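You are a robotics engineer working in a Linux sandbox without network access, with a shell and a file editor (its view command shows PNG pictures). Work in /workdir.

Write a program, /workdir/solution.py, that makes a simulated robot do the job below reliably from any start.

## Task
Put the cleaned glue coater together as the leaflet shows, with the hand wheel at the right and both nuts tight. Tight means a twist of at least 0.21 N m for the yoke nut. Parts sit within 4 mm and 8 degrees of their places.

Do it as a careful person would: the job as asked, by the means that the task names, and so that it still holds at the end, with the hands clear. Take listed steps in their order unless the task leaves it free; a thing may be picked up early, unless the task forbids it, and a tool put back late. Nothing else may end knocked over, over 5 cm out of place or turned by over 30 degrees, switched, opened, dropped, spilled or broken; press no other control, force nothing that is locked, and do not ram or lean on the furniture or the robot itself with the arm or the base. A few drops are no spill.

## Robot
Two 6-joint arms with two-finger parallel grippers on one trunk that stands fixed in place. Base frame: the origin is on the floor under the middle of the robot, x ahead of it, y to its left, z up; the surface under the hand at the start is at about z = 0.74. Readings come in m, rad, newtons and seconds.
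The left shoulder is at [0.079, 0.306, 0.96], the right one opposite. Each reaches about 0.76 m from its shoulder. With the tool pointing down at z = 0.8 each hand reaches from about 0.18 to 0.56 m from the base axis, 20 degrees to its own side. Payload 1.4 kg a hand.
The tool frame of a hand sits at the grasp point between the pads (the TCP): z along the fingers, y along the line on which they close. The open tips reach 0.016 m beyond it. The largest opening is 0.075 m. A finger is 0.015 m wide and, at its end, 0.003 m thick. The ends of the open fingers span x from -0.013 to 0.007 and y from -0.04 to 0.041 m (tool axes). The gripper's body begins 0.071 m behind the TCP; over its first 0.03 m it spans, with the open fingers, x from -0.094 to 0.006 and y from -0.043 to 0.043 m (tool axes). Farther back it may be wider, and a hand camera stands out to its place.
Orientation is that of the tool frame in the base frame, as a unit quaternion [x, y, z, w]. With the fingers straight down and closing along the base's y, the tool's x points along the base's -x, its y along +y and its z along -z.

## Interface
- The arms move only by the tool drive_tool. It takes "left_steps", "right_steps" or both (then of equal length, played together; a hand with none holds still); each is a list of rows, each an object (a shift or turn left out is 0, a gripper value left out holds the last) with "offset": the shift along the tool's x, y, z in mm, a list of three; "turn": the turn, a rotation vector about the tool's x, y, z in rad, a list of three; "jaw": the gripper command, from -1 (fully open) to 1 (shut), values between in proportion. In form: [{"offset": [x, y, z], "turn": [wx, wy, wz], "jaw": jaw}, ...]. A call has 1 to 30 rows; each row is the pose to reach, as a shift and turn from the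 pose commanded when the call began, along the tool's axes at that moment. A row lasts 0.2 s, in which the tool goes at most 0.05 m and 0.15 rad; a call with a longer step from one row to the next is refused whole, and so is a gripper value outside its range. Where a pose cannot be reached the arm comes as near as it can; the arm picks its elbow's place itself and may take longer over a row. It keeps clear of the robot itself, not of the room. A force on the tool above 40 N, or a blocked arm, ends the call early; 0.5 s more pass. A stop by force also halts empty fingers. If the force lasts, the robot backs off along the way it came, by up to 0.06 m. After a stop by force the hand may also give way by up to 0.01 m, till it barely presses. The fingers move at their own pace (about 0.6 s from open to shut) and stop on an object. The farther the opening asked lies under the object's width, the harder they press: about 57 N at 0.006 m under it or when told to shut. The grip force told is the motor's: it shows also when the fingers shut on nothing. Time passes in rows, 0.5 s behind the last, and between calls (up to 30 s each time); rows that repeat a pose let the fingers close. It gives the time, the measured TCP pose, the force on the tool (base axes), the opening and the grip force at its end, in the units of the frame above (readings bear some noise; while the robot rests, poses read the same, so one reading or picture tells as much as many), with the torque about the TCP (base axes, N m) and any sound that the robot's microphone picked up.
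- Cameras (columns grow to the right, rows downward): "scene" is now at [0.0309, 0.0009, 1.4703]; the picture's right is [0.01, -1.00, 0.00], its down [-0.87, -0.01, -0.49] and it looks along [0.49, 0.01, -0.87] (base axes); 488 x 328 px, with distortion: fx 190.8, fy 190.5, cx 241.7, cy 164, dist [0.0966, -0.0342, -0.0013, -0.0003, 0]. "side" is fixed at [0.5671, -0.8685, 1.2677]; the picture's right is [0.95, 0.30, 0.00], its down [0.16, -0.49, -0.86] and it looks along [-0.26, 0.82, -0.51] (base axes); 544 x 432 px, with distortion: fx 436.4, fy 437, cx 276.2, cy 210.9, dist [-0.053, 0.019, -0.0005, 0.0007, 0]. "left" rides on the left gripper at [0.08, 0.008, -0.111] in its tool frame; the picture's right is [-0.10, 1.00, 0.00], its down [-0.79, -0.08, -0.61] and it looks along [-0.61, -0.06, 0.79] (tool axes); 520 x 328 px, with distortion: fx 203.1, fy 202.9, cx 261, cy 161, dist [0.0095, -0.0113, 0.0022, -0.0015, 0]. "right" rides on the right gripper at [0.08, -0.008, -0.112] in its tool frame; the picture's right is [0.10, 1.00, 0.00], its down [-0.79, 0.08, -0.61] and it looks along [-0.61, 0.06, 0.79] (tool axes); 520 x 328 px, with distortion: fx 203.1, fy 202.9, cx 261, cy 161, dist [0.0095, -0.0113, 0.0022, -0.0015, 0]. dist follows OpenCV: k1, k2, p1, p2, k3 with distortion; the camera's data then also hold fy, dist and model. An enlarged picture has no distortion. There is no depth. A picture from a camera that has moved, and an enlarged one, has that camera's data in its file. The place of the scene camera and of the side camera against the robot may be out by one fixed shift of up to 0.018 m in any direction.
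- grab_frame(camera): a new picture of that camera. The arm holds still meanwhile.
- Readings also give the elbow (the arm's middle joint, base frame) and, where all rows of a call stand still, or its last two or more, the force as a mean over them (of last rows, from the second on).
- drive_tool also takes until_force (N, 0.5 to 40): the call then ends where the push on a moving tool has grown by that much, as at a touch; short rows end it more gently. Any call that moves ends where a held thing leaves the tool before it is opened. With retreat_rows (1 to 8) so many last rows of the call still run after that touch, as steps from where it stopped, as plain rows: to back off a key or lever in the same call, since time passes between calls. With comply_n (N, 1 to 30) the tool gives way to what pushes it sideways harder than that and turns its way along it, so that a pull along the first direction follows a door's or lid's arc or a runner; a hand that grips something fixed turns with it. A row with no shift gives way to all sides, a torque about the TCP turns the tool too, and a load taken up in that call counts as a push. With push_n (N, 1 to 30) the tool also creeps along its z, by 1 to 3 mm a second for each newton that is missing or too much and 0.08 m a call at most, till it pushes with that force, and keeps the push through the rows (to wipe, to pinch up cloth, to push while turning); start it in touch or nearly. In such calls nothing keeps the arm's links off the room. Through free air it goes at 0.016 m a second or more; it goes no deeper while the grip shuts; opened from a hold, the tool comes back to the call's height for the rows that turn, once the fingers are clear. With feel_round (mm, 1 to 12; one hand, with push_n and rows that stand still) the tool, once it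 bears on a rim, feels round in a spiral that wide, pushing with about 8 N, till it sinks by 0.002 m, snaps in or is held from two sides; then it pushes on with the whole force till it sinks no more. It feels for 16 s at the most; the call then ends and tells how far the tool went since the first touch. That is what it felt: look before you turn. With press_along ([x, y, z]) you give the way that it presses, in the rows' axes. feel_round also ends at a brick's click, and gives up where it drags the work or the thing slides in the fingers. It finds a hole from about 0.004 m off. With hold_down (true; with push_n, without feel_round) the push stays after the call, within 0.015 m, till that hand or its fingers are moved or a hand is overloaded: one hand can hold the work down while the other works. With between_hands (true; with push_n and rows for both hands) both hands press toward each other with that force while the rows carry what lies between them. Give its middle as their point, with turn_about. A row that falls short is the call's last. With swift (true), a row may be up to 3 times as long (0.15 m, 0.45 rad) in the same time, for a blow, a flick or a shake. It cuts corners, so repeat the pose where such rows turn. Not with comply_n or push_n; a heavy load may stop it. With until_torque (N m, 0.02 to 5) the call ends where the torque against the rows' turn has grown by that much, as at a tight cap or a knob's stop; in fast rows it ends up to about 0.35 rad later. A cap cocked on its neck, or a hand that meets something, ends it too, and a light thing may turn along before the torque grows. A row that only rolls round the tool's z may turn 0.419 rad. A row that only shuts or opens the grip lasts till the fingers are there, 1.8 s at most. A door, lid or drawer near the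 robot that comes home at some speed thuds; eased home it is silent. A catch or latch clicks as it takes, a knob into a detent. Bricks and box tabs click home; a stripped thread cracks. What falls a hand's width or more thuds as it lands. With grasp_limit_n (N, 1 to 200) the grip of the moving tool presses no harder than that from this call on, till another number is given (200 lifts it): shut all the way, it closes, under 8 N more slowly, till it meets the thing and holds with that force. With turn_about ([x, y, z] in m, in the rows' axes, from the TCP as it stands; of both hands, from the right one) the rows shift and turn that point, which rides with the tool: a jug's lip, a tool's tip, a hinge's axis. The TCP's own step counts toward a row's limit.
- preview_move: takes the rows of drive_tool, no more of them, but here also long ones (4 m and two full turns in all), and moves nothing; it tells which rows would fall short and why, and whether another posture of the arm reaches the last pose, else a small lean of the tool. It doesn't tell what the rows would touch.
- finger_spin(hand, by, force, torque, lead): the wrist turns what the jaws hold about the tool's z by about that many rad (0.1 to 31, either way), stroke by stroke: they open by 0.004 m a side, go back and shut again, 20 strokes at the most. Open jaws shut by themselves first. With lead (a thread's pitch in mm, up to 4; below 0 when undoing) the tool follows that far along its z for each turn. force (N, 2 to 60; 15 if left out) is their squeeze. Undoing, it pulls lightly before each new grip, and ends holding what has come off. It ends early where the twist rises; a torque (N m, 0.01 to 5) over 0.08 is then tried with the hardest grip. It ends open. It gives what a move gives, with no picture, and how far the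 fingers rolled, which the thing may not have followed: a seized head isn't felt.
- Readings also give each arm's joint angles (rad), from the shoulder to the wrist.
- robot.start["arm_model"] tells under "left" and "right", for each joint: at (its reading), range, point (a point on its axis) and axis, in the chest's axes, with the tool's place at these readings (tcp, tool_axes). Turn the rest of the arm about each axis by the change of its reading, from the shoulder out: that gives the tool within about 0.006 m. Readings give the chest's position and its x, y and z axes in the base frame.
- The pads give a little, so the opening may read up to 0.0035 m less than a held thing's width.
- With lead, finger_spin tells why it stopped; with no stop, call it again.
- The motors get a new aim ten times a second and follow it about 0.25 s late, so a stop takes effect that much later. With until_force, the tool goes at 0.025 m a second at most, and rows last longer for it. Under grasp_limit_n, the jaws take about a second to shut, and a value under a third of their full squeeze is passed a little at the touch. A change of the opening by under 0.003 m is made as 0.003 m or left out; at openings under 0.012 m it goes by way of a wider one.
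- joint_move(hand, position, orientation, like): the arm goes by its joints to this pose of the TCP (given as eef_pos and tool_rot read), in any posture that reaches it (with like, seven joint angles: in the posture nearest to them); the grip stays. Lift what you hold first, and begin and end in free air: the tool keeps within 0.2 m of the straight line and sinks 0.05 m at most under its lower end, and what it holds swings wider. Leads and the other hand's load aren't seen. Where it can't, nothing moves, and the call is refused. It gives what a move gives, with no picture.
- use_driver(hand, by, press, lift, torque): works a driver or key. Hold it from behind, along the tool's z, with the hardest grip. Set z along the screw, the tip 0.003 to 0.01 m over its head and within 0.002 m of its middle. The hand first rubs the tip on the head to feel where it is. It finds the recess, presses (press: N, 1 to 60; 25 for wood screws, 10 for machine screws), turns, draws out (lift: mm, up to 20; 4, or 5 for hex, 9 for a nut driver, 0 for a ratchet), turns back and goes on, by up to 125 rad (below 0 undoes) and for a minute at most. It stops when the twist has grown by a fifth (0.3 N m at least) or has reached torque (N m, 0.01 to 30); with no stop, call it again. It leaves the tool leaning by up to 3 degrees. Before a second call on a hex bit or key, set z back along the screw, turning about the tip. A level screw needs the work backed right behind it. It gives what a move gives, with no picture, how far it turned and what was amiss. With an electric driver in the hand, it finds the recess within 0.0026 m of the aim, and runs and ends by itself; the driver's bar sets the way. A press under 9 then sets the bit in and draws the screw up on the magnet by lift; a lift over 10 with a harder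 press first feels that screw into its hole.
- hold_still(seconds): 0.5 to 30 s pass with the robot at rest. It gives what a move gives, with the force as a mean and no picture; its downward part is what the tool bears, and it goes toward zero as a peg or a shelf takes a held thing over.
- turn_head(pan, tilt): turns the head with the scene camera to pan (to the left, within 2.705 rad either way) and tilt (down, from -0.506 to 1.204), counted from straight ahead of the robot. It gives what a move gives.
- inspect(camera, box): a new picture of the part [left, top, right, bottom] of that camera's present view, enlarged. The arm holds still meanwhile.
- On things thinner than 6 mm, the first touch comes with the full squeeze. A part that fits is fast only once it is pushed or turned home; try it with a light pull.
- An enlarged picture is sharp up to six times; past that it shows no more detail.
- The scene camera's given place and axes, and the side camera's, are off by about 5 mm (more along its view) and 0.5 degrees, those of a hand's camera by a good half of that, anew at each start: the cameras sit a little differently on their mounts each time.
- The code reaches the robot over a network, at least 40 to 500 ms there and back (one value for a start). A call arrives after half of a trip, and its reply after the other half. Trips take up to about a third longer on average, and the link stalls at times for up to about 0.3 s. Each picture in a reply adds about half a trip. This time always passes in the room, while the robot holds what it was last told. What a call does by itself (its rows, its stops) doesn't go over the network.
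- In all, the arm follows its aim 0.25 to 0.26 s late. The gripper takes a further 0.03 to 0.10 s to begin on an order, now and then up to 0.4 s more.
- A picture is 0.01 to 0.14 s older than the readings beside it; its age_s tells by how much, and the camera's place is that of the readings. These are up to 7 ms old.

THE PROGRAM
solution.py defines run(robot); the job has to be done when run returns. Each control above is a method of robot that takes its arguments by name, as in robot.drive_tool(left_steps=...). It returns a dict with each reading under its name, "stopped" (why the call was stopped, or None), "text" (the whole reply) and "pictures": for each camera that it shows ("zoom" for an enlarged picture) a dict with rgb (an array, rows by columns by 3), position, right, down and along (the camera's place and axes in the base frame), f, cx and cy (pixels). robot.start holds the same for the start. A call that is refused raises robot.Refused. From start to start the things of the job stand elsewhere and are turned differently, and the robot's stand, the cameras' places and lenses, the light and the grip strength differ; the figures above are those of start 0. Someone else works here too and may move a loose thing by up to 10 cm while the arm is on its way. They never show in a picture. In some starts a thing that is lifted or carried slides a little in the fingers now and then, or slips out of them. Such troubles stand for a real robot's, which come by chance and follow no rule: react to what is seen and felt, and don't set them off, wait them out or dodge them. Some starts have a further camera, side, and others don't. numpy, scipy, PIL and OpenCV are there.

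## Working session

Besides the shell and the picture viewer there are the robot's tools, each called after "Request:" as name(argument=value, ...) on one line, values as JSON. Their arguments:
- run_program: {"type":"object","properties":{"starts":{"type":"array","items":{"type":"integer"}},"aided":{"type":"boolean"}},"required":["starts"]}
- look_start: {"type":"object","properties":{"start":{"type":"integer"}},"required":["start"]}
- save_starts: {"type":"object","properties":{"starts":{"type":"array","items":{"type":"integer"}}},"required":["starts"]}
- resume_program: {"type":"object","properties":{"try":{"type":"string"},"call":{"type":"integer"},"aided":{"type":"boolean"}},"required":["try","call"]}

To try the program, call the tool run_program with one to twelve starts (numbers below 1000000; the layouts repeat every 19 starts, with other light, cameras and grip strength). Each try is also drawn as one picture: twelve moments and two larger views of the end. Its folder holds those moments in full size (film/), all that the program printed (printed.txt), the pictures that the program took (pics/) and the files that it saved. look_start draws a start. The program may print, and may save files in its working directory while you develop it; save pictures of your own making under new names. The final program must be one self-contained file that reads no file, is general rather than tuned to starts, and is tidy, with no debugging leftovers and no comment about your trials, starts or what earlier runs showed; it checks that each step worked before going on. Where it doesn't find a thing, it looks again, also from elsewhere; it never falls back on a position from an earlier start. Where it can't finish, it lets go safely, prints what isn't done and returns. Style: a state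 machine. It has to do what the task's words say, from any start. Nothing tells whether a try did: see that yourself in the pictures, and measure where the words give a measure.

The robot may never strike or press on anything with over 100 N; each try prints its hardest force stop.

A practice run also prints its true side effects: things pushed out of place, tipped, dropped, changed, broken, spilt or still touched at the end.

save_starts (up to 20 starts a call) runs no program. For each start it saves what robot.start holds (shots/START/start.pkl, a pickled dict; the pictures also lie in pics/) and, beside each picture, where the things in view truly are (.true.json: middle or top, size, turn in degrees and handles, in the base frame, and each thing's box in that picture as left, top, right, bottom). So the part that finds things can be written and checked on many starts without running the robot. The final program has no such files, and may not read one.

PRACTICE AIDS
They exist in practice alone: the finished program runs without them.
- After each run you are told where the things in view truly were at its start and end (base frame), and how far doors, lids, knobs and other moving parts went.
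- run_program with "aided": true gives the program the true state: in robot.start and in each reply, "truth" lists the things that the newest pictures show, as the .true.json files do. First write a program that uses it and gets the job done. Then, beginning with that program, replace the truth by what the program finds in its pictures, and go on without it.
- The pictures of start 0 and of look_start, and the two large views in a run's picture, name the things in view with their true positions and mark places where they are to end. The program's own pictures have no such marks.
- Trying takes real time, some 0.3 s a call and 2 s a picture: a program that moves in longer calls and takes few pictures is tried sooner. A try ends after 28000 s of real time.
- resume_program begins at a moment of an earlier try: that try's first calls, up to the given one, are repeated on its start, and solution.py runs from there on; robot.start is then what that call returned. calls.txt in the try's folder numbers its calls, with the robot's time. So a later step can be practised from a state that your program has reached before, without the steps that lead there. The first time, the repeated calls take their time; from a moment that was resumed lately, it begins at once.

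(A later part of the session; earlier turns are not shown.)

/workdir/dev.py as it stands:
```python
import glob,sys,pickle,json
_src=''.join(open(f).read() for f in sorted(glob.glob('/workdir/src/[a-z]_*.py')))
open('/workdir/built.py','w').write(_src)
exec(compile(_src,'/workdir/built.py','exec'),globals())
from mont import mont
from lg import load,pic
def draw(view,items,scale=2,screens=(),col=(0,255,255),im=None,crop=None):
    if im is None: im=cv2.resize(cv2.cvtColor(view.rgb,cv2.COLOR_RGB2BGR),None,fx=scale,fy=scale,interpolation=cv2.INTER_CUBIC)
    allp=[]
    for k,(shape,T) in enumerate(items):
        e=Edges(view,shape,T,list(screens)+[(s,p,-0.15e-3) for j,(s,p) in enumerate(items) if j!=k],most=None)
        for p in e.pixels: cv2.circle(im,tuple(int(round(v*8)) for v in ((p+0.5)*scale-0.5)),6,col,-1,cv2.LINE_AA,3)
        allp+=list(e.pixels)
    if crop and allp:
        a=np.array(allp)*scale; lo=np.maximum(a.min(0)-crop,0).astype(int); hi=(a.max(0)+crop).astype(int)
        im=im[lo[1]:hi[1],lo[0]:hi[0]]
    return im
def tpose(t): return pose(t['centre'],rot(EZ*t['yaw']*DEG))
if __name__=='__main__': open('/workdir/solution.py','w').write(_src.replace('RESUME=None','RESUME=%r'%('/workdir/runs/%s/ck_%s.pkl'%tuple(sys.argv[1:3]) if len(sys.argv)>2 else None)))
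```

```bash
cd /workdir; cat src/h_survey.py; cat det.py; cat pans.py
```

```text
# ---------------------------------------------------------------- the head camera

WORK_AREA = Shape([box(200, 800, -620, 700, 740, 760)], spacing=500)


def panorama(robot, camera, points, zoom):
    """One picture of these points, put together from enlarged ones."""
    pixels = camera.project(points)[0]
    low, high = (np.clip(p, 0, camera.size) for p in (pixels.min(0) - 4, pixels.max(0) + 4))
    tile = np.round(camera.size / zoom)
    counts = np.ceil((high - low) / (tile - 3)).astype(int)
    start = np.clip((low + high - counts * (tile - 3)) / 2, 0, None)
    views = []
    for k in itertools.product(*map(range, counts)):
        corner = np.minimum(start + np.array(k) * (tile - 3), camera.size - tile)
        reply = robot.inspect(camera="scene", box=[int(v) for v in np.r_[corner, corner + tile]])
        views.append(View(reply["pictures"]["zoom"]))
    f = camera.f * zoom
    low = np.min([-v.centre / v.f * f for v in views], 0)
    high = np.max([(v.size - v.centre) / v.f * f for v in views], 0)
    size = tuple((high - low).astype(int))
    total, weight = np.zeros((*size[::-1], 3), np.float32), np.zeros(size[::-1], np.float32)
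    for view in views:
        warp = np.c_[np.eye(2) * f / view.f, -low - view.centre * f / view.f]
        inner = np.pad(np.ones(view.size[::-1] - 4, np.float32), 2)
        share = cv2.warpAffine(cv2.distanceTransform(inner.astype(np.uint8), cv2.DIST_C, 3), warp, size)
        total += cv2.warpAffine(view.rgb, warp, size, borderMode=cv2.BORDER_REPLICATE) * share[..., None]
        weight += share
    rgb = (total / np.maximum(weight, 1e-6)[..., None]).astype(np.uint8)
    rgb = cv2.inpaint(rgb, (weight == 0).astype(np.uint8), 1, cv2.INPAINT_TELEA)
    return View({"rgb": rgb, "f": f, "cx": -low[0], "cy": -low[1]}, views[0].T)


def from_above(view):
    """The level of the mats in a view, as a far camera straight above would see it."""
    level, size = TABLE_Z + MAT_HEIGHT, np.array([720, 400])
    top = View({"rgb": np.zeros((*size[::-1], 3), np.uint8), "f": 5000, "cx": size[0] / 2, "cy": size[1] / 2},
               pose((0.52, 0.03, level + 10), np.c_[-EY, -EX, -EZ]))
    grid = np.stack(np.meshgrid(*map(np.arange, size)), -1)
    pixels = view.project(top.on_level(grid, level))[0].astype(np.float32)
    top.rgb = cv2.remap(cv2.GaussianBlur(view.rgb, (0, 0), 0.8), pixels, None, cv2.INTER_LINEAR,
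                        borderMode=cv2.BORDER_REPLICATE)
    return top


def silhouette(view, shape, T):
    """Which pixels of a view a placed shape covers."""
    mask = np.zeros(view.size[::-1], np.uint8)
    for piece in shape.pieces:
        pixels, depth = view.project(apply(T, piece))
        if depth.min() > 0.01:
            cv2.fillConvexPoly(mask, cv2.convexHull(np.round(pixels).astype(np.int32)), 1)
    return mask


def disc(radius):
    return cv2.getStructuringElement(cv2.MORPH_ELLIPSE, (2 * int(radius) + 1,) * 2)


def level(T, z=TABLE_Z):
    """The upright pose at a height that is nearest to a pose."""
    return pose(np.r_[T[:2, 3], z], rot(EZ * yaw_of(T)))


def spot_frame(view):
    """The pose of the frame, the largest green thing in the work area, or None.

    The view is carried so that the frame stands level on the table.
    """
    area = silhouette(view, WORK_AREA, ALONE) > 0
    colours = view.tones() - np.median(view.tones()[area], 0)
    green = area & (colours[..., 1] < -0.3) & (colours[..., 2] > 0.9 * colours[..., 1])
    count, _, stats, middles = cv2.connectedComponentsWithStats(
        cv2.morphologyEx(green.astype(np.uint8), cv2.MORPH_OPEN, disc(2)))
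    for blob in np.argsort(-stats[1:, cv2.CC_STAT_AREA])[:3] + 1:
        middle = pose(view.on_level(middles[blob], TABLE_Z + 0.025) - 0.025 * EZ)
        guesses = [middle @ spin @ pose(0.018 * EY) for spin in turns(EZ, 60)]
        found = locate(view, FRAME.shape, guesses, 0.04, prior(0.015, (0.01, 0.01, 0.1)), grain=3 * MM, tried=5)
        note("spot frame", found.share, found.T[:3, 3], yaw_of(found.T) / DEG)
        if found.share > 0.5:
            view.carry(level(found.T) @ inv(found.T))
            return level(found.T)
    return None


def spot_mats(view, frame):
    """The poses of the mats on either side of the frame."""
    outlines, mats = Outlines(from_above(view), 2), []
    for side in SIDES:
        guesses = [pose((0.48, 0.05 + 0.3 * side, TABLE_Z), rot(EZ * a * DEG)) for a in np.arange(-24, 24.1, 1.5)]
        T = max((outlines.best([(MAT, ALONE)], T, 0.2, most=220) for T in guesses), key=lambda s: s[0])[1]
        found = fit([view], [(MAT, ALONE)], level(T), prior((0.01, 0.01, 0.002), (0.004, 0.004, 0.03)), 10 * MM,
                    [(FRAME.shape, frame, 0)])
        note("mat", found.share, found.T[:3, 3], yaw_of(found.T) / DEG)
        if found.share > 0.15:
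            mats.append(level(found.T))
    return mats


class Scan:
    """A view of the bench, its colours against those of the mats, and where it shows more than wood."""

    def __init__(self, view, bench):
        self.view, self.bench = view, bench
        tones, area = view.tones(), silhouette(view, WORK_AREA, ALONE)
        covered = sum((silhouette(view, shape, T) for shape, T, _ in view.screens), 0 * area) > 0
        on_mat = sum((silhouette(view, MAT, T) for T in bench.mats), 0 * area) > 0
        near = cv2.dilate(on_mat.astype(np.uint8), disc(20)) > 0
        mat, table = (np.median(tones[m & ~covered] if (m & ~covered).sum() > 500 else tones[~covered], 0)
                      for m in (on_mat, near & ~on_mat))
        self.colours = tones - mat
        apart = [tones - wood for wood in (mat, table)]
        apart = np.min([np.hypot(np.hypot(d[..., 1] / 0.065, d[..., 2] / 0.085),
                                 np.maximum(d[..., 0] / 0.3, -d[..., 0] / 0.6)) for d in apart], 0)
        self.odd = np.clip(1.25 * (apart - 1), 0, 1) * ~covered
        self.unknown = self.odd.copy()

    def explain(self, shape, T):
        self.unknown *= 1 - cv2.dilate(silhouette(self.view, shape, T), disc(2))

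    def table_edge(self):
        """The line (normal and offset) along which the wood ends toward the robot."""
        y, best = np.arange(-0.35, 0.45, 0.01), []
        for angle, x in itertools.product(np.arange(-25, 25.1, 1) * DEG, np.arange(0.16, 0.42, 0.004)):
            line = np.c_[x - y * np.tan(angle), y, np.full(len(y), TABLE_Z)]
            pixels = self.view.project(line + np.array([-24, -16, -8, 4, 12, 20])[:, None, None] * MM * EX)[0]
            cols, rows = np.moveaxis(np.clip(pixels, 0, self.view.size - 1).astype(int), -1, 0)
            odd = self.odd[rows, cols].mean(1)
            best.append((odd[:3].sum() - odd[3:].sum(), np.cos(angle), np.sin(angle), -(x + 0.014) * np.cos(angle)))
        return np.array(max(best)[1:])

    def walls(self):
        """Points on upright walls that rise from the foot of every large thing that is no part."""
        bulk = cv2.morphologyEx((self.unknown > 0.3).astype(np.uint8), cv2.MORPH_CLOSE, disc(4))
        bulk = cv2.morphologyEx(bulk, cv2.MORPH_OPEN, disc(0.02 * self.view.f))
        rows, cols = np.nonzero(bulk[:-1, ::4] > bulk[1:, ::4])
        feet = self.view.on_level(np.c_[4 * cols, rows], TABLE_Z)
        feet = feet[(self.bench.inside(feet) > 0.2) & (feet[:, 0] < 0.9) & (np.abs(feet[:, 1]) < 0.9)]
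        return (feet + np.arange(0, 0.3, 0.008)[:, None, None] * EZ).reshape(-1, 3)

    def candidates(self, kind, count):
        """The things of a kind that show best where nothing known stands, with their merit."""
        view, bench = self.view, self.bench
        colour, spread = np.reshape(kind.colour, (2, 3))
        like = self.unknown * np.exp(-0.25 * (((self.colours - colour) / spread) ** 2).sum(2)).astype(np.float32)
        scale = view.f / norm(view.eye - view.on_level(view.centre, TABLE_Z))
        size = np.sort(kind.shape.high - kind.shape.low)[1] * scale
        heat = cv2.GaussianBlur(like, (0, 0), 0.3 * size) * silhouette(view, WORK_AREA, ALONE)
        screens, found = [(t.kind.shape, t.T, 0.8 * MM) for t in bench.things], []
        while len(found) < count + 2 and heat.max() > 0.12:
            row, col = np.unravel_index(heat.argmax(), heat.shape)
            cv2.circle(heat, (int(col), int(row)), int(0.6 * size), 0, -1)
            place = view.on_level((col, row), TABLE_Z + MAT_HEIGHT + 0.5 * size / scale)
            if bench.inside(place) < -0.03:
                continue
            best = identify(view, bench, kind, place, max(0.5 * kind.shape.radius, 0.01),
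                            [s for s in screens if norm(s[1][:3, 3] - place) < 0.25])
            cover = silhouette(view, kind.shape, best.T)
            if cover.any():
                rim_outside = cv2.dilate(cover, disc(0.15 * size + 2)) > cv2.dilate(cover, disc(2))
                found.append((best.share + like[cover > 0].mean() - like[rim_outside].mean(), best.T))
                note("  candidate", kind.name, best.share, like[cover > 0].mean(), like[rim_outside].mean(), best.T[:3, 3])
                heat *= 1 - cv2.dilate(cover, disc(0.2 * size))
        return sorted(found, key=lambda f: -f[0])

    def add_missing(self):
        """Puts on the bench every part that is missing from it and shows in this view."""
        for thing in self.bench.things:
            self.explain(thing.kind.shape, thing.T)
        for kind, count in PARTS:
            count -= sum(t.kind is kind for t in self.bench.things)
            for merit, T in self.candidates(kind, count)[:count] if count else ():
                if merit > 0.75:
                    self.bench.things.append(Thing(kind, T))
                    self.explain(kind.shape, T)
from pans import *
import dev
verbose='-v' in sys.argv; want=[int(a) for a in sys.argv[1:] if a.isdigit()]
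if verbose: LOG['f']=sys.stdout
for s,v,tr in panos():
    if want and s not in want: continue
    t0=time.time(); F=spot_frame(v)
    if F is None: print(s,'NO FRAME'); continue
    b=Bench(Thing(FRAME,F)); b.mats=spot_mats(v,F); t1=time.time()
    sc=Scan(v,b); b.front=sc.table_edge(); sc.add_missing(); W=sc.walls(); t2=time.time()
    TF=tp([t for t in tr if t['name']=='coater frame'][0])[1]; d=TF[:3,3]-F[:3,3]
    out=[]
    for t in tr:
        k=KINDS.get(t['name'])
        if k in (None,FRAME): continue
        e=[norm(apply(x.T,(k.shape.low+k.shape.high)/2)+d-t['centre'])/MM for x in b.things if x.kind is k]
        if min(e,default=99)>9: out.append(f"{t['name']} {min(e,default=99):.0f} at {t['centre']} tilt {t['tilt']}")
    print(s,'frame %.1f deg'%(wrap(yaw_of(F)-yaw_of(TF))/DEG),'mats',[(*m[:2,3].round(3).tolist(),round(yaw_of(m)/DEG)) for m in b.mats],'front',b.front.round(2),len(b.things),'t %.0f %.0f'%(t1-t0,t2-t1),out)
    im=draw(v,[(t.kind.shape,t.T) for t in b.things]+[(MAT,m) for m in b.mats],1)
    for p in v.project(W[W[:,2]<.745])[0]: cv2.circle(im,tuple(p.astype(int)),3,(0,0,255),-1)
    y=np.array([-.5,.5]); L=v.project(np.c_[(-b.front[2]-b.front[1]*y)/b.front[0],y,[.74,.74]])[0].astype(int); cv2.line(im,tuple(L[0]),tuple(L[1]),(255,0,0),2)
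    cv2.imwrite(f'v/det{s}.png',im); cv2.imwrite(f'v/odd{s}.png',(sc.odd*255).astype(np.uint8))
from dev import *
def panos(pat='*'):
    seen={}
    for p in sorted(glob.glob(f'/workdir/runs/{pat}/pano.pkl')): seen[int(p.split('start')[1].split('/')[0])]=p
    for s,p in sorted(seen.items()):
        rgb,f,c,T,tr=pickle.load(open(p,'rb')); yield s,View(dict(rgb=rgb,f=f,cx=c[0],cy=c[1]),T),tr
```

```bash
cd /workdir; cat src/a_geom.py src/c_see.py
```

```text
"""Puts the glue coater together as its leaflet shows.

Every part is known by its shape alone.  The head camera finds the parts, a
hand's camera measures each one before it is gripped and again, against the
frame, before it is fitted.  A state machine takes the leaflet's steps in
order and checks each of them in a picture.
"""
import enum
import itertools

import cv2
import numpy as np
from scipy.spatial import ConvexHull, cKDTree
from scipy.spatial.transform import Rotation

MM = 1e-3
DEG = np.pi / 180
EX, EY, EZ = np.eye(3)


# ---------------------------------------------------------------- poses

def rot(vector):
    """Rotation matrix of a rotation vector."""
    return cv2.Rodrigues(np.asarray(vector, float).reshape(3, 1))[0]


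def rotvec(matrix):
    return Rotation.from_matrix(matrix[:3, :3]).as_rotvec()


def angle_between(A, B):
    """Angle by which the axes of two poses differ."""
    trace = np.sum(A[:3, :3] * B[:3, :3])
    return float(np.arccos(np.clip((trace - 1) / 2, -1, 1)))


def pose(p=(0, 0, 0), R=None):
    T = np.eye(4)
    T[:3, 3] = p
    if R is not None:
        T[:3, :3] = R
    return T


def turn(axis, angle):
    return pose(R=rot(np.asarray(axis, float) * angle))


def hinge(at, axis, angles):
    """Poses at a point, turned about the axis with this index by each of the angles."""
    T = np.broadcast_to(pose(at), np.shape(angles) + (4, 4)).copy()
    i, j = (axis + 1) % 3, (axis + 2) % 3
    T[..., i, i] = T[..., j, j] = np.cos(angles)
    T[..., j, i], T[..., i, j] = np.sin(angles), -np.sin(angles)
    return T


def inv(T):
    """Inverse of a pose or of a stack of poses."""
    back = np.zeros_like(T)
    back[..., :3, :3] = np.swapaxes(T[..., :3, :3], -1, -2)
    back[..., :3, 3] = -np.einsum("...ji,...j->...i", T[..., :3, :3], T[..., :3, 3])
    back[..., 3, 3] = 1
    return back


def apply(T, points):
    return np.asarray(points) @ T[:3, :3].T + T[:3, 3]


def shifted(T, by):
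    """A pose, or a stack of poses, moved along the outer axes."""
    moved = T.copy()
    moved[..., :3, 3] += by
    return moved


def backed(T, by):
    """A pose, or a stack of poses, drawn back along its own z."""
    return shifted(T, -by * T[..., :3, 2])


def about(point, R):
    """The motion that turns space about a point."""
    return pose(point - R @ point, R)


def nudged(T, step):
    """The pose moved by a shift and a turn about its origin (outer axes)."""
    return pose(T[:3, 3] + step[:3], rot(step[3:]) @ T[:3, :3])


def step_between(A, B):
    """The shift and turn that nudge A into B."""
    return np.r_[B[:3, 3] - A[:3, 3], rotvec(B[:3, :3] @ A[:3, :3].T)]


def blend(A, B, share):
    return nudged(A, step_between(A, B) * share)


def unit(v):
    v = np.asarray(v, float)
    return v / np.maximum(np.linalg.norm(v, axis=-1, keepdims=True), 1e-12)


def norm(v):
    return float(np.linalg.norm(v))


def wrap(angle):
    return (angle + np.pi) % (2 * np.pi) - np.pi


def yaw_of(T):
    return float(np.arctan2(T[1, 0], T[0, 0]))


def swing(a, b):
    """The shortest rotation that takes direction a to direction b."""
    a, b = unit(a), unit(b)
    axis = np.cross(a, b)
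    if norm(axis) < 1e-9:
        axis = np.cross(a, EX if abs(a[0]) < 0.9 else EY) * 1e-9
    return rot(unit(axis * 1e9) * np.arctan2(norm(axis), a @ b))


# ---------------------------------------------------------------- shapes

def box(x0, x1, y0, y1, z0, z1):
    """Corners of a box (all shapes are given in mm)."""
    return np.array(list(itertools.product((x0, x1), (y0, y1), (z0, z1))), float)


def ring(radius, sides=32):
    a = np.arange(sides) * 2 * np.pi / sides
    return radius * np.c_[np.cos(a), np.sin(a)]


def lathe(profile, at=(0, 0), sides=32):
    """Corners of a convex turned piece along z; profile: (z, radius) pairs."""
    return np.vstack([np.c_[ring(r, sides) + at, np.full(sides, z)] for z, r in profile])


def shaft(x0, x1, radius, sides=32):
    """Corners of a cylinder along x."""
    return lathe(((x0, radius), (x1, radius)), sides=sides)[:, [2, 0, 1]]


def slab(levels):
    """Corners of a piece with oblong sections; levels: (z, x0, x1, y0, y1)."""
    return np.array([(x, y, z) for z, *ends in levels for x in ends[:2] for y in ends[2:]], float)


def rim(radius, z, at=(0, 0)):
    """The upper or lower edge of a hole along z, as a closed line."""
    return np.c_[ring(radius, 24) + at, np.full(24, z)]


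class Shape:
    """A solid made of convex pieces, with points spread along its edges."""

    def __init__(self, pieces, lines=(), spacing=1.5, rounding=0.0):
        self.pieces = [np.asarray(p, float) * MM for p in pieces]
        self.spacing = spacing * MM
        faces, edges = zip(*(self._hull(p) for p in self.pieces))
        self.planes = np.vstack(faces)
        self.first = np.cumsum([0] + [len(f) for f in faces[:-1]])
        self.corners = np.vstack(self.pieces)
        self.low, self.high = self.corners.min(0), self.corners.max(0)
        self.radius = float(np.linalg.norm(self.corners, axis=1).max())
        radii = np.broadcast_to(rounding, len(edges)) * MM
        rows = [self._outer(self._spread(e), k, radii[k]) for k, e in enumerate(edges)]
        for points, normal in lines:
            points = np.asarray(points, float) * MM
            ends = np.roll(points, -1, 0)
            rows.append(self._spread([(a, b, normal, normal) for a, b in zip(points, ends)]))
        rows = np.vstack(rows)
        self.points, self.tangents = rows[:, 0:3], rows[:, 3:6]
        self.left, self.right, self.length = rows[:, 6:9], rows[:, 9:12], rows[:, 12]
        self.smooth, self.rounding = rows[:, 13] > 0, rows[:, 14]

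    @staticmethod
    def _hull(corners):
        hull = ConvexHull(corners)
        planes = hull.equations
        key = planes * (1, 1, 1, 100)
        label = (np.abs(key[:, None] - key[None]).max(2) < 1e-4).argmax(1)
        edges = []
        for i, near in enumerate(hull.neighbors):
            for k, j in enumerate(near):
                if i < j and label[i] != label[j]:
                    a, b = corners[np.delete(hull.simplices[i], k)]
                    edges.append((a, b, planes[i, :3], planes[j, :3]))
        return planes[np.unique(label)], edges

    def _spread(self, edges):
        rows = []
        for a, b, left, right in edges:
            length = norm(b - a)
            count = max(1, round(length / self.spacing))
            along = (np.arange(count)[:, None] + 0.5) / count
            smooth = 0.93 < np.dot(left, right) < 1 - 1e-9
            rest = np.r_[(b - a) / length, left, right, length / count, smooth, 0]
            rows.append(np.c_[a + along * (b - a), np.tile(rest, (count, 1))])
        return np.vstack(rows)

    def _outer(self, rows, piece, rounding):
        """Drops edge points that lie in the solid or on a seam of two pieces."""
        u = rows[:, 6:9]
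        v = np.cross(rows[:, 3:6], u)
        a = (np.arange(24)[:, None, None] + 0.5) * np.pi / 12
        around = rows[:, :3] + 0.3 * MM * (np.cos(a) * u + np.sin(a) * v)
        inside = (self._depths(around.reshape(-1, 3)) < 1e-7).reshape(24, len(rows), -1)
        own, every = inside[:, :, piece].sum(0), inside.any(2).sum(0)
        seam = (every > own) & ((every >= 11) & (every <= 14) | (rows[:, 13] > 0))
        rows[:, 14] = rounding * (every == own) * (np.abs(np.sum(u * rows[:, 9:12], 1)) < 0.1)
        return rows[(every < 23) & ~seam]

    def _depths(self, points):
        beyond = points @ self.planes[:, :3].T + self.planes[:, 3]
        return np.maximum.reduceat(beyond, self.first, axis=1)

    def clearance(self, points):
        """How far points lie outside the solid, at least (below 0: inside)."""
        return self._depths(points).min(1)

    def skin(self, spacing):
        """Points spread over the surface, the edges included."""
        points = []
        for corners in self.pieces:
            for triangle in corners[ConvexHull(corners).simplices]:
                sides = np.linalg.norm(np.roll(triangle, 1, 0) - np.roll(triangle, 2, 0), axis=1)
                a, b, c = np.roll(triangle, -sides.argmax(), 0)
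                u, v = np.meshgrid(*(np.linspace(0, 1, int(2 * norm(p - a) / spacing) + 2) for p in (b, c)))
                within = u + v <= 1 + 1e-9
                points.append(a + np.outer(u[within], b - a) + np.outer(v[within], c - a))
        points = np.vstack(points)
        points = points[np.argsort(-self._depths(points).min(1).round(4), kind="stable")]
        points = np.vstack([self.points[~self.smooth], points[self.clearance(points) > -0.5 * MM]])
        return points[np.unique(np.floor(points / spacing + 0.37), axis=0, return_index=True)[1]]

    def hides(self, points, eye, swell=-0.15 * MM):
        """Which points the solid hides from an eye."""
        if not len(points):
            return np.zeros(0, bool)
        start = (points @ self.planes[:, :3].T + (self.planes[:, 3] - swell)).astype(np.float32)
        end = (self.planes[:, :3] @ eye + self.planes[:, 3] - swell).astype(np.float32)
        with np.errstate(divide="ignore", invalid="ignore"):
            cross = start / (start - end)
        enter = np.where(start > 0, np.where(end > 0, 2, cross), 0)
        leave = np.where((end > 0) & (start <= 0), cross, 1)
        enter = np.maximum.reduceat(enter, self.first, axis=1)
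        leave = np.minimum.reduceat(leave, self.first, axis=1)
        return (enter < leave).any(1)

    def seen_from(self, eye, most=None):
        """The edge points that an eye sees: index, place, length and whether on an outline."""
        ray = eye - self.points
        a = np.einsum("ij,ij->i", ray, self.left) > 0
        b = np.einsum("ij,ij->i", ray, self.right) > 0
        index = np.flatnonzero(np.where(self.smooth, a != b, a | b))
        weight = self.length[index]
        if most and len(index) > most:
            total = np.cumsum(weight)
            marks = (np.arange(most) + 0.5) * total[-1] / most
            chosen, counts = np.unique(np.searchsorted(total, marks), return_counts=True)
            index, weight = index[chosen], counts * total[-1] / most
        free = ~self.hides(self.points[index], eye)
        index, outline = index[free], (a != b)[index[free]]
        corner = self.left[index] + self.right[index]
        graze = unit(np.cross(ray[index], self.tangents[index]))
        graze *= np.sign(np.sum(graze * corner, 1, keepdims=True))
        bulge = np.where(outline[:, None], graze, unit(corner))
        points = self.points[index] + self.rounding[index, None] * (bulge - corner)
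        return index, points, weight[free], outline


# ---------------------------------------------------------------- pictures

class View:
    """A picture without distortion, the pose of its camera, and what stands before that."""

    def __init__(self, picture, camera=None, screens=()):
        self.rgb, self.screens = picture["rgb"], list(screens)
        self.f = float(picture["f"])
        self.centre = np.array([picture["cx"], picture["cy"]], float)
        self.size = np.array(self.rgb.shape[1::-1])
        self.T = camera_pose(picture) if camera is None else camera
        self._tones, self._outlines = {}, {}

    @property
    def eye(self):
        return self.T[:3, 3]

    def carry(self, motion):
        self.T = motion @ self.T
        self.screens = [(shape, motion @ T, swell) for shape, T, swell in self.screens]

    def project(self, points):
        local = (np.asarray(points) - self.eye) @ self.T[:3, :3]
        depth = np.maximum(local[..., 2], 1e-3)
        return self.centre + self.f * local[..., :2] / depth[..., None], depth

    def ray(self, pixel):
        flat = (np.asarray(pixel, float) - self.centre) / self.f
        return unit(np.concatenate([flat, np.ones_like(flat[..., :1])], -1) @ self.T[:3, :3].T)

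    def on_level(self, pixel, z):
        """Where the rays of pixels meet a level plane."""
        ray = self.ray(pixel)
        return self.eye + ray * ((z - self.eye[2]) / np.minimum(ray[..., 2:], -1e-3))

    def within(self, pixels, margin=2):
        return np.all((pixels > margin) & (pixels < self.size - 1 - margin), axis=-1)

    def tones(self, blur=0.8):
        """Brightness and two colour differences, nearly free of the light's strength."""
        if blur not in self._tones:
            soft = cv2.GaussianBlur(self.rgb.astype(np.float32), (0, 0), blur)
            r, g, b = np.moveaxis(np.log(soft + 22), 2, 0)
            self._tones[blur] = np.dstack([(r + g + b) / 3, 1.6 * (r - g), 1.2 * ((r + g) / 2 - b)])
        return self._tones[blur]

    def outlines(self, shrink):
        if shrink not in self._outlines:
            self._outlines[shrink] = Outlines(self, shrink)
        return self._outlines[shrink]


def camera_pose(picture):
    u, _, v = np.linalg.svd(np.c_[picture["right"], picture["down"], picture["along"]])
    return pose(picture["position"], u @ v)


class Edges:
    """The edges of a placed shape as a view should show them."""

    def __init__(self, view, shape, T, screens=(), most=500):
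        back = inv(T)
        index, points, weight, outline = shape.seen_from(apply(back, view.eye), most)
        points = apply(T, points)
        pixels, depth = view.project(points)
        keep = view.within(pixels) & (depth > 0.045)
        for other, place, swell in [*screens, *view.screens]:
            back = inv(place)
            keep[keep] = ~other.hides(apply(back, points[keep]), apply(back, view.eye), swell)
        self.index, self.outline = index[keep], outline[keep]
        self.points, self.pixels, self.depth = points[keep], pixels[keep], depth[keep]
        ahead = self.points + 1e-4 * shape.tangents[self.index] @ T[:3, :3].T
        along = (view.project(ahead)[0] - self.pixels) / 1e-4
        self.weight = weight[keep] * np.linalg.norm(along, axis=1)
        self.along = unit(along)
        self.across = self.along[:, ::-1] * (1, -1)
        aslant = np.einsum("ij,ij->i", self.across, (self.pixels - view.centre) / view.f)
        self.rate = np.c_[self.across, -aslant] @ view.T[:3, :3].T * (view.f / self.depth)[:, None]
        self.scale = np.linalg.norm(self.rate, axis=1)

    def __len__(self):
        return len(self.index)

    def search(self, view, reach):
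        """For each point the three clearest edges within reach (px) across it: offset (px) and firmness."""
        reach = np.broadcast_to(reach, len(self))[:, None]
        stride = np.maximum(reach / 12, 1)
        count = int(np.ceil((reach / stride).max(initial=1))) + 2
        steps = np.arange(-count, count + 1) * stride
        grid = (self.pixels[:, None, None] + steps[..., None, None] * self.across[:, None, None]
                + np.array([-1.5, 0, 1.5])[:, None] * (stride * self.along)[:, None, None])
        grid = grid.reshape(len(self), -1, 2).astype(np.float32)
        tones = view.tones(0.8 if np.median(stride) < 1.5 else 1.6)
        strip = cv2.remap(tones, grid[..., 0], grid[..., 1], cv2.INTER_LINEAR,
                          borderMode=cv2.BORDER_REPLICATE).reshape(len(self), -1, 3, 3)
        mean = strip.mean(2)
        rise = np.linalg.norm(mean[:, 2:] - mean[:, :-2], axis=2)
        slant = np.linalg.norm(strip[:, 1:-1, 2] - strip[:, 1:-1, 0], axis=2) / 1.5
        before, here, after = rise[:, :-2], rise[:, 1:-1], rise[:, 2:]
        peak = (here >= before) & (here > after) & (np.abs(steps[:, 2:-2]) <= reach + 0.5)
        shift = 0.5 * (after - before) / np.maximum(2 * here - before - after, 1e-6)
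        offsets = steps[:, 2:-2] + np.clip(shift, -0.5, 0.5) * stride
        clear = np.maximum(here - 1.5 * slant[:, 1:-1], 0)
        firm = peak * clear ** 2 / (clear ** 2 + 0.05 ** 2)
        best = np.argsort(-firm * here ** 0.3 * np.exp(-0.7 * (offsets / reach) ** 2), axis=1)[:, :3]
        return np.take_along_axis(offsets, best, 1), np.take_along_axis(firm, best, 1)

    def slopes(self, origin):
        """How the offsets change with a shift and a turn about origin."""
        return np.c_[self.rate, np.cross(self.points - origin, self.rate)]


class Fit:
    """A fitted pose, how sure it is, and how well the pictures bear it out."""

    def __init__(self, T, information, found, expected):
        self.T, self.information = T, information
        self.found, self.expected = found, expected
        self.share = found / max(expected, 1e-9)
        self.score = found - 0.45 * expected


def prior(shift, turn_by, axes=None):
    """Information matrix of a pose known within so many m and rad."""
    spread = np.r_[np.broadcast_to(shift, 3), np.broadcast_to(turn_by, 3)].astype(float)
    frame = np.kron(np.eye(2), np.eye(3) if axes is None else axes[:3, :3])
    return frame @ np.diag(spread ** -2.0) @ frame.T


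SCATTER = np.vstack([np.zeros(6), np.random.default_rng(0).normal(size=(79, 6)) * np.linspace(0.5, 1.4, 79)[:, None]])


def agree(slopes, offsets, weights, noise, known, pull, steps):
    """From each of the steps, climbs to where most found edges agree; gives the best step and its information."""
    products = (slopes[:, :, None] * slopes[:, None]).reshape(len(slopes), 36)
    for soft in (2.6, 2.0, 1.6, 1.3, 1.1, 1.0):
        miss = (offsets - (steps @ slopes.T)[..., None]) / (soft * noise)[:, None]
        shares = weights / (1 + miss * miss) ** 2
        nearest = shares.argmax(2)[..., None]
        support = np.take_along_axis(shares, nearest, 2)[..., 0]
        merit = support.sum(1) - 0.25 * np.einsum("ki,ij,kj->k", steps - pull, known, steps - pull)
        trust = support / noise ** 2
        information = (trust @ products).reshape(-1, 6, 6) + known
        aims = (trust * np.take_along_axis(offsets[None], nearest, 2)[..., 0]) @ slopes + known @ pull
        steps = np.linalg.solve(information, aims[..., None])[..., 0]
        if soft < 2.1:
            order = np.argsort(-merit)[:len(steps) // 2 + 1]
            steps, information = steps[order], information[order]
    return steps[0], information[0]


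def fit(views, bodies, T, known=None, reach=3 * MM, screens=(), anchor=None, most=500):
    """Moves a rigid group of shapes, by up to reach, till their edges lie on those in the views.

    bodies are (shape, pose in the group) pairs; screens are (shape, pose, swell)
    of things that may hide them; known is the information about anchor.
    """
    anchor = T if anchor is None else anchor
    known = prior(0.02, 0.3) if known is None else known
    finest = 2.5 * min(norm(v.eye - T[:3, 3]) / v.f for v in views)
    reaches = [reach * 0.45 ** k for k in range(5) if reach * 0.45 ** k > finest] + [0, 0]
    for turn_number, reach in enumerate(reaches):
        rows, found, expected = [], 0.0, 0.0
        for view, (k, (shape, place)) in itertools.product(views, enumerate(bodies)):
            others = [(s, T @ p, -0.15 * MM) for j, (s, p) in enumerate(bodies) if j != k]
            edges = Edges(view, shape, T @ place, list(screens) + others, most)
            if not len(edges):
                continue
            near = np.maximum(0.12 / edges.depth, 1)
            wide = np.maximum(reach * edges.scale, 2.5 * near)
            offsets, firm = edges.search(view, wide)
            weight = edges.weight * np.where(edges.outline, 1.0, 0.6) / near ** 2
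            found += weight @ (firm * np.exp(-0.5 * (offsets / near[:, None] / 1.2) ** 2)).max(1)
            expected += weight.sum()
            rows.append(np.c_[edges.slopes(T[:3, 3]), offsets, firm * weight[:, None] / 12,
                              np.maximum(wide / 9, 0.85 * near), edges.scale])
        if not rows:
            return Fit(T, known, 0.0, 0.0)
        slopes, offsets, weights, noise, scale = np.split(np.vstack(rows), (6, 9, 12, 13), axis=1)
        steps = np.zeros((1, 6))
        if reach and turn_number < 2:
            moved = slopes / scale / (0.2 * reach)
            steps = SCATTER @ np.linalg.inv(np.linalg.cholesky(known + moved.T @ moved / len(moved)))
        step, information = agree(slopes, offsets, weights, noise[:, 0], known, step_between(T, anchor), steps)
        T = nudged(T, step)
    return Fit(T, information, found, expected)


class Outlines:
    """A reduced picture's edges, sorted by direction, for sliding shapes over."""

    BINS = 12

    def __init__(self, view, shrink):
        self.view, self.shrink = view, max(shrink, 1.0)
        size = np.round(view.size / self.shrink).astype(int)
        self.ratio = size / view.size
        tones = cv2.resize(view.tones(max(0.8, round(0.4 * self.shrink, 1))), tuple(size),
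                           interpolation=cv2.INTER_AREA)
        dx = cv2.Sobel(tones, cv2.CV_32F, 1, 0) / 4
        dy = cv2.Sobel(tones, cv2.CV_32F, 0, 1) / 4
        xx, yy, xy = (dx * dx).sum(2), (dy * dy).sum(2), (dx * dy).sum(2)
        rise = np.sqrt(np.hypot(xx - yy, 2 * xy))
        way = 0.5 * np.arctan2(2 * xy, xx - yy)
        cols, rows = np.meshgrid(*(np.arange(n, dtype=np.float32) for n in size))
        beside = [cv2.remap(rise, cols + s * np.cos(way), rows + s * np.sin(way), cv2.INTER_LINEAR,
                            borderMode=cv2.BORDER_REPLICATE) for s in (-1, 1)]
        firm = (rise >= np.maximum(*beside)) * rise ** 2 / (rise ** 2 + 0.08 ** 2)
        maps = []
        for k in range(self.BINS):
            m = (firm * np.maximum(np.cos(2 * (way - k * np.pi / self.BINS)), 0) ** 3).astype(np.float32)
            near = cv2.dilate(m, np.ones((3, 3), np.uint8))
            far = cv2.dilate(m, cv2.getStructuringElement(cv2.MORPH_ELLIPSE, (5, 5)))
            maps.append(np.maximum(np.maximum(m, 0.8 * near), 0.45 * far))
        self.maps = np.array(maps) - 0.35
        self.pad = 0

    def slide(self, edges, span, stride=1):
        """Scores of the edges at shifts up to span px of the full picture."""
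        count = int(span / self.shrink / stride) * stride
        if count + 1 > self.pad:
            self.pad = count + 1
            self.padded = np.pad(self.maps, ((0, 0), (self.pad,) * 2, (self.pad,) * 2),
                                 constant_values=-0.1)
        _, height, width = self.padded.shape
        steps = np.arange(-count, count + 1, stride)
        cells = np.round(np.vstack([(e.pixels + 0.5) * self.ratio - 0.5 for e in edges]))
        cells = cells.astype(int) + self.pad
        across = np.vstack([e.across for e in edges])
        bins = np.round(np.arctan2(across[:, 1], across[:, 0]) * self.BINS / np.pi).astype(int)
        start = ((bins % self.BINS) * height + cells[:, 1]) * width + cells[:, 0]
        weight = np.concatenate([e.weight * np.where(e.outline, 1.0, 0.6) for e in edges])
        taken = self.padded.ravel()[start[:, None] + (steps[:, None] * width + steps).ravel()]
        scores = (weight.astype(np.float32) @ taken).reshape(len(steps), -1)
        return scores, steps

    def best(self, bodies, T, span, screens=(), most=160, stride=1):
        """Score and pose of a group's best place up to span m sideways from T."""
        view = self.view
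        edges = [Edges(view, shape, T @ place, screens, most) for shape, place in bodies]
        if not sum(len(e) for e in edges):
            return -np.inf, T
        pixel, depth = view.project(T[:3, 3])
        scores, steps = self.slide(edges, span * view.f / depth, stride)
        row, col = np.unravel_index(scores.argmax(), scores.shape)
        moved = pixel + np.array([steps[col], steps[row]]) / self.ratio
        return float(scores[row, col]), about(view.eye, swing(view.ray(pixel), view.ray(moved))) @ T
```

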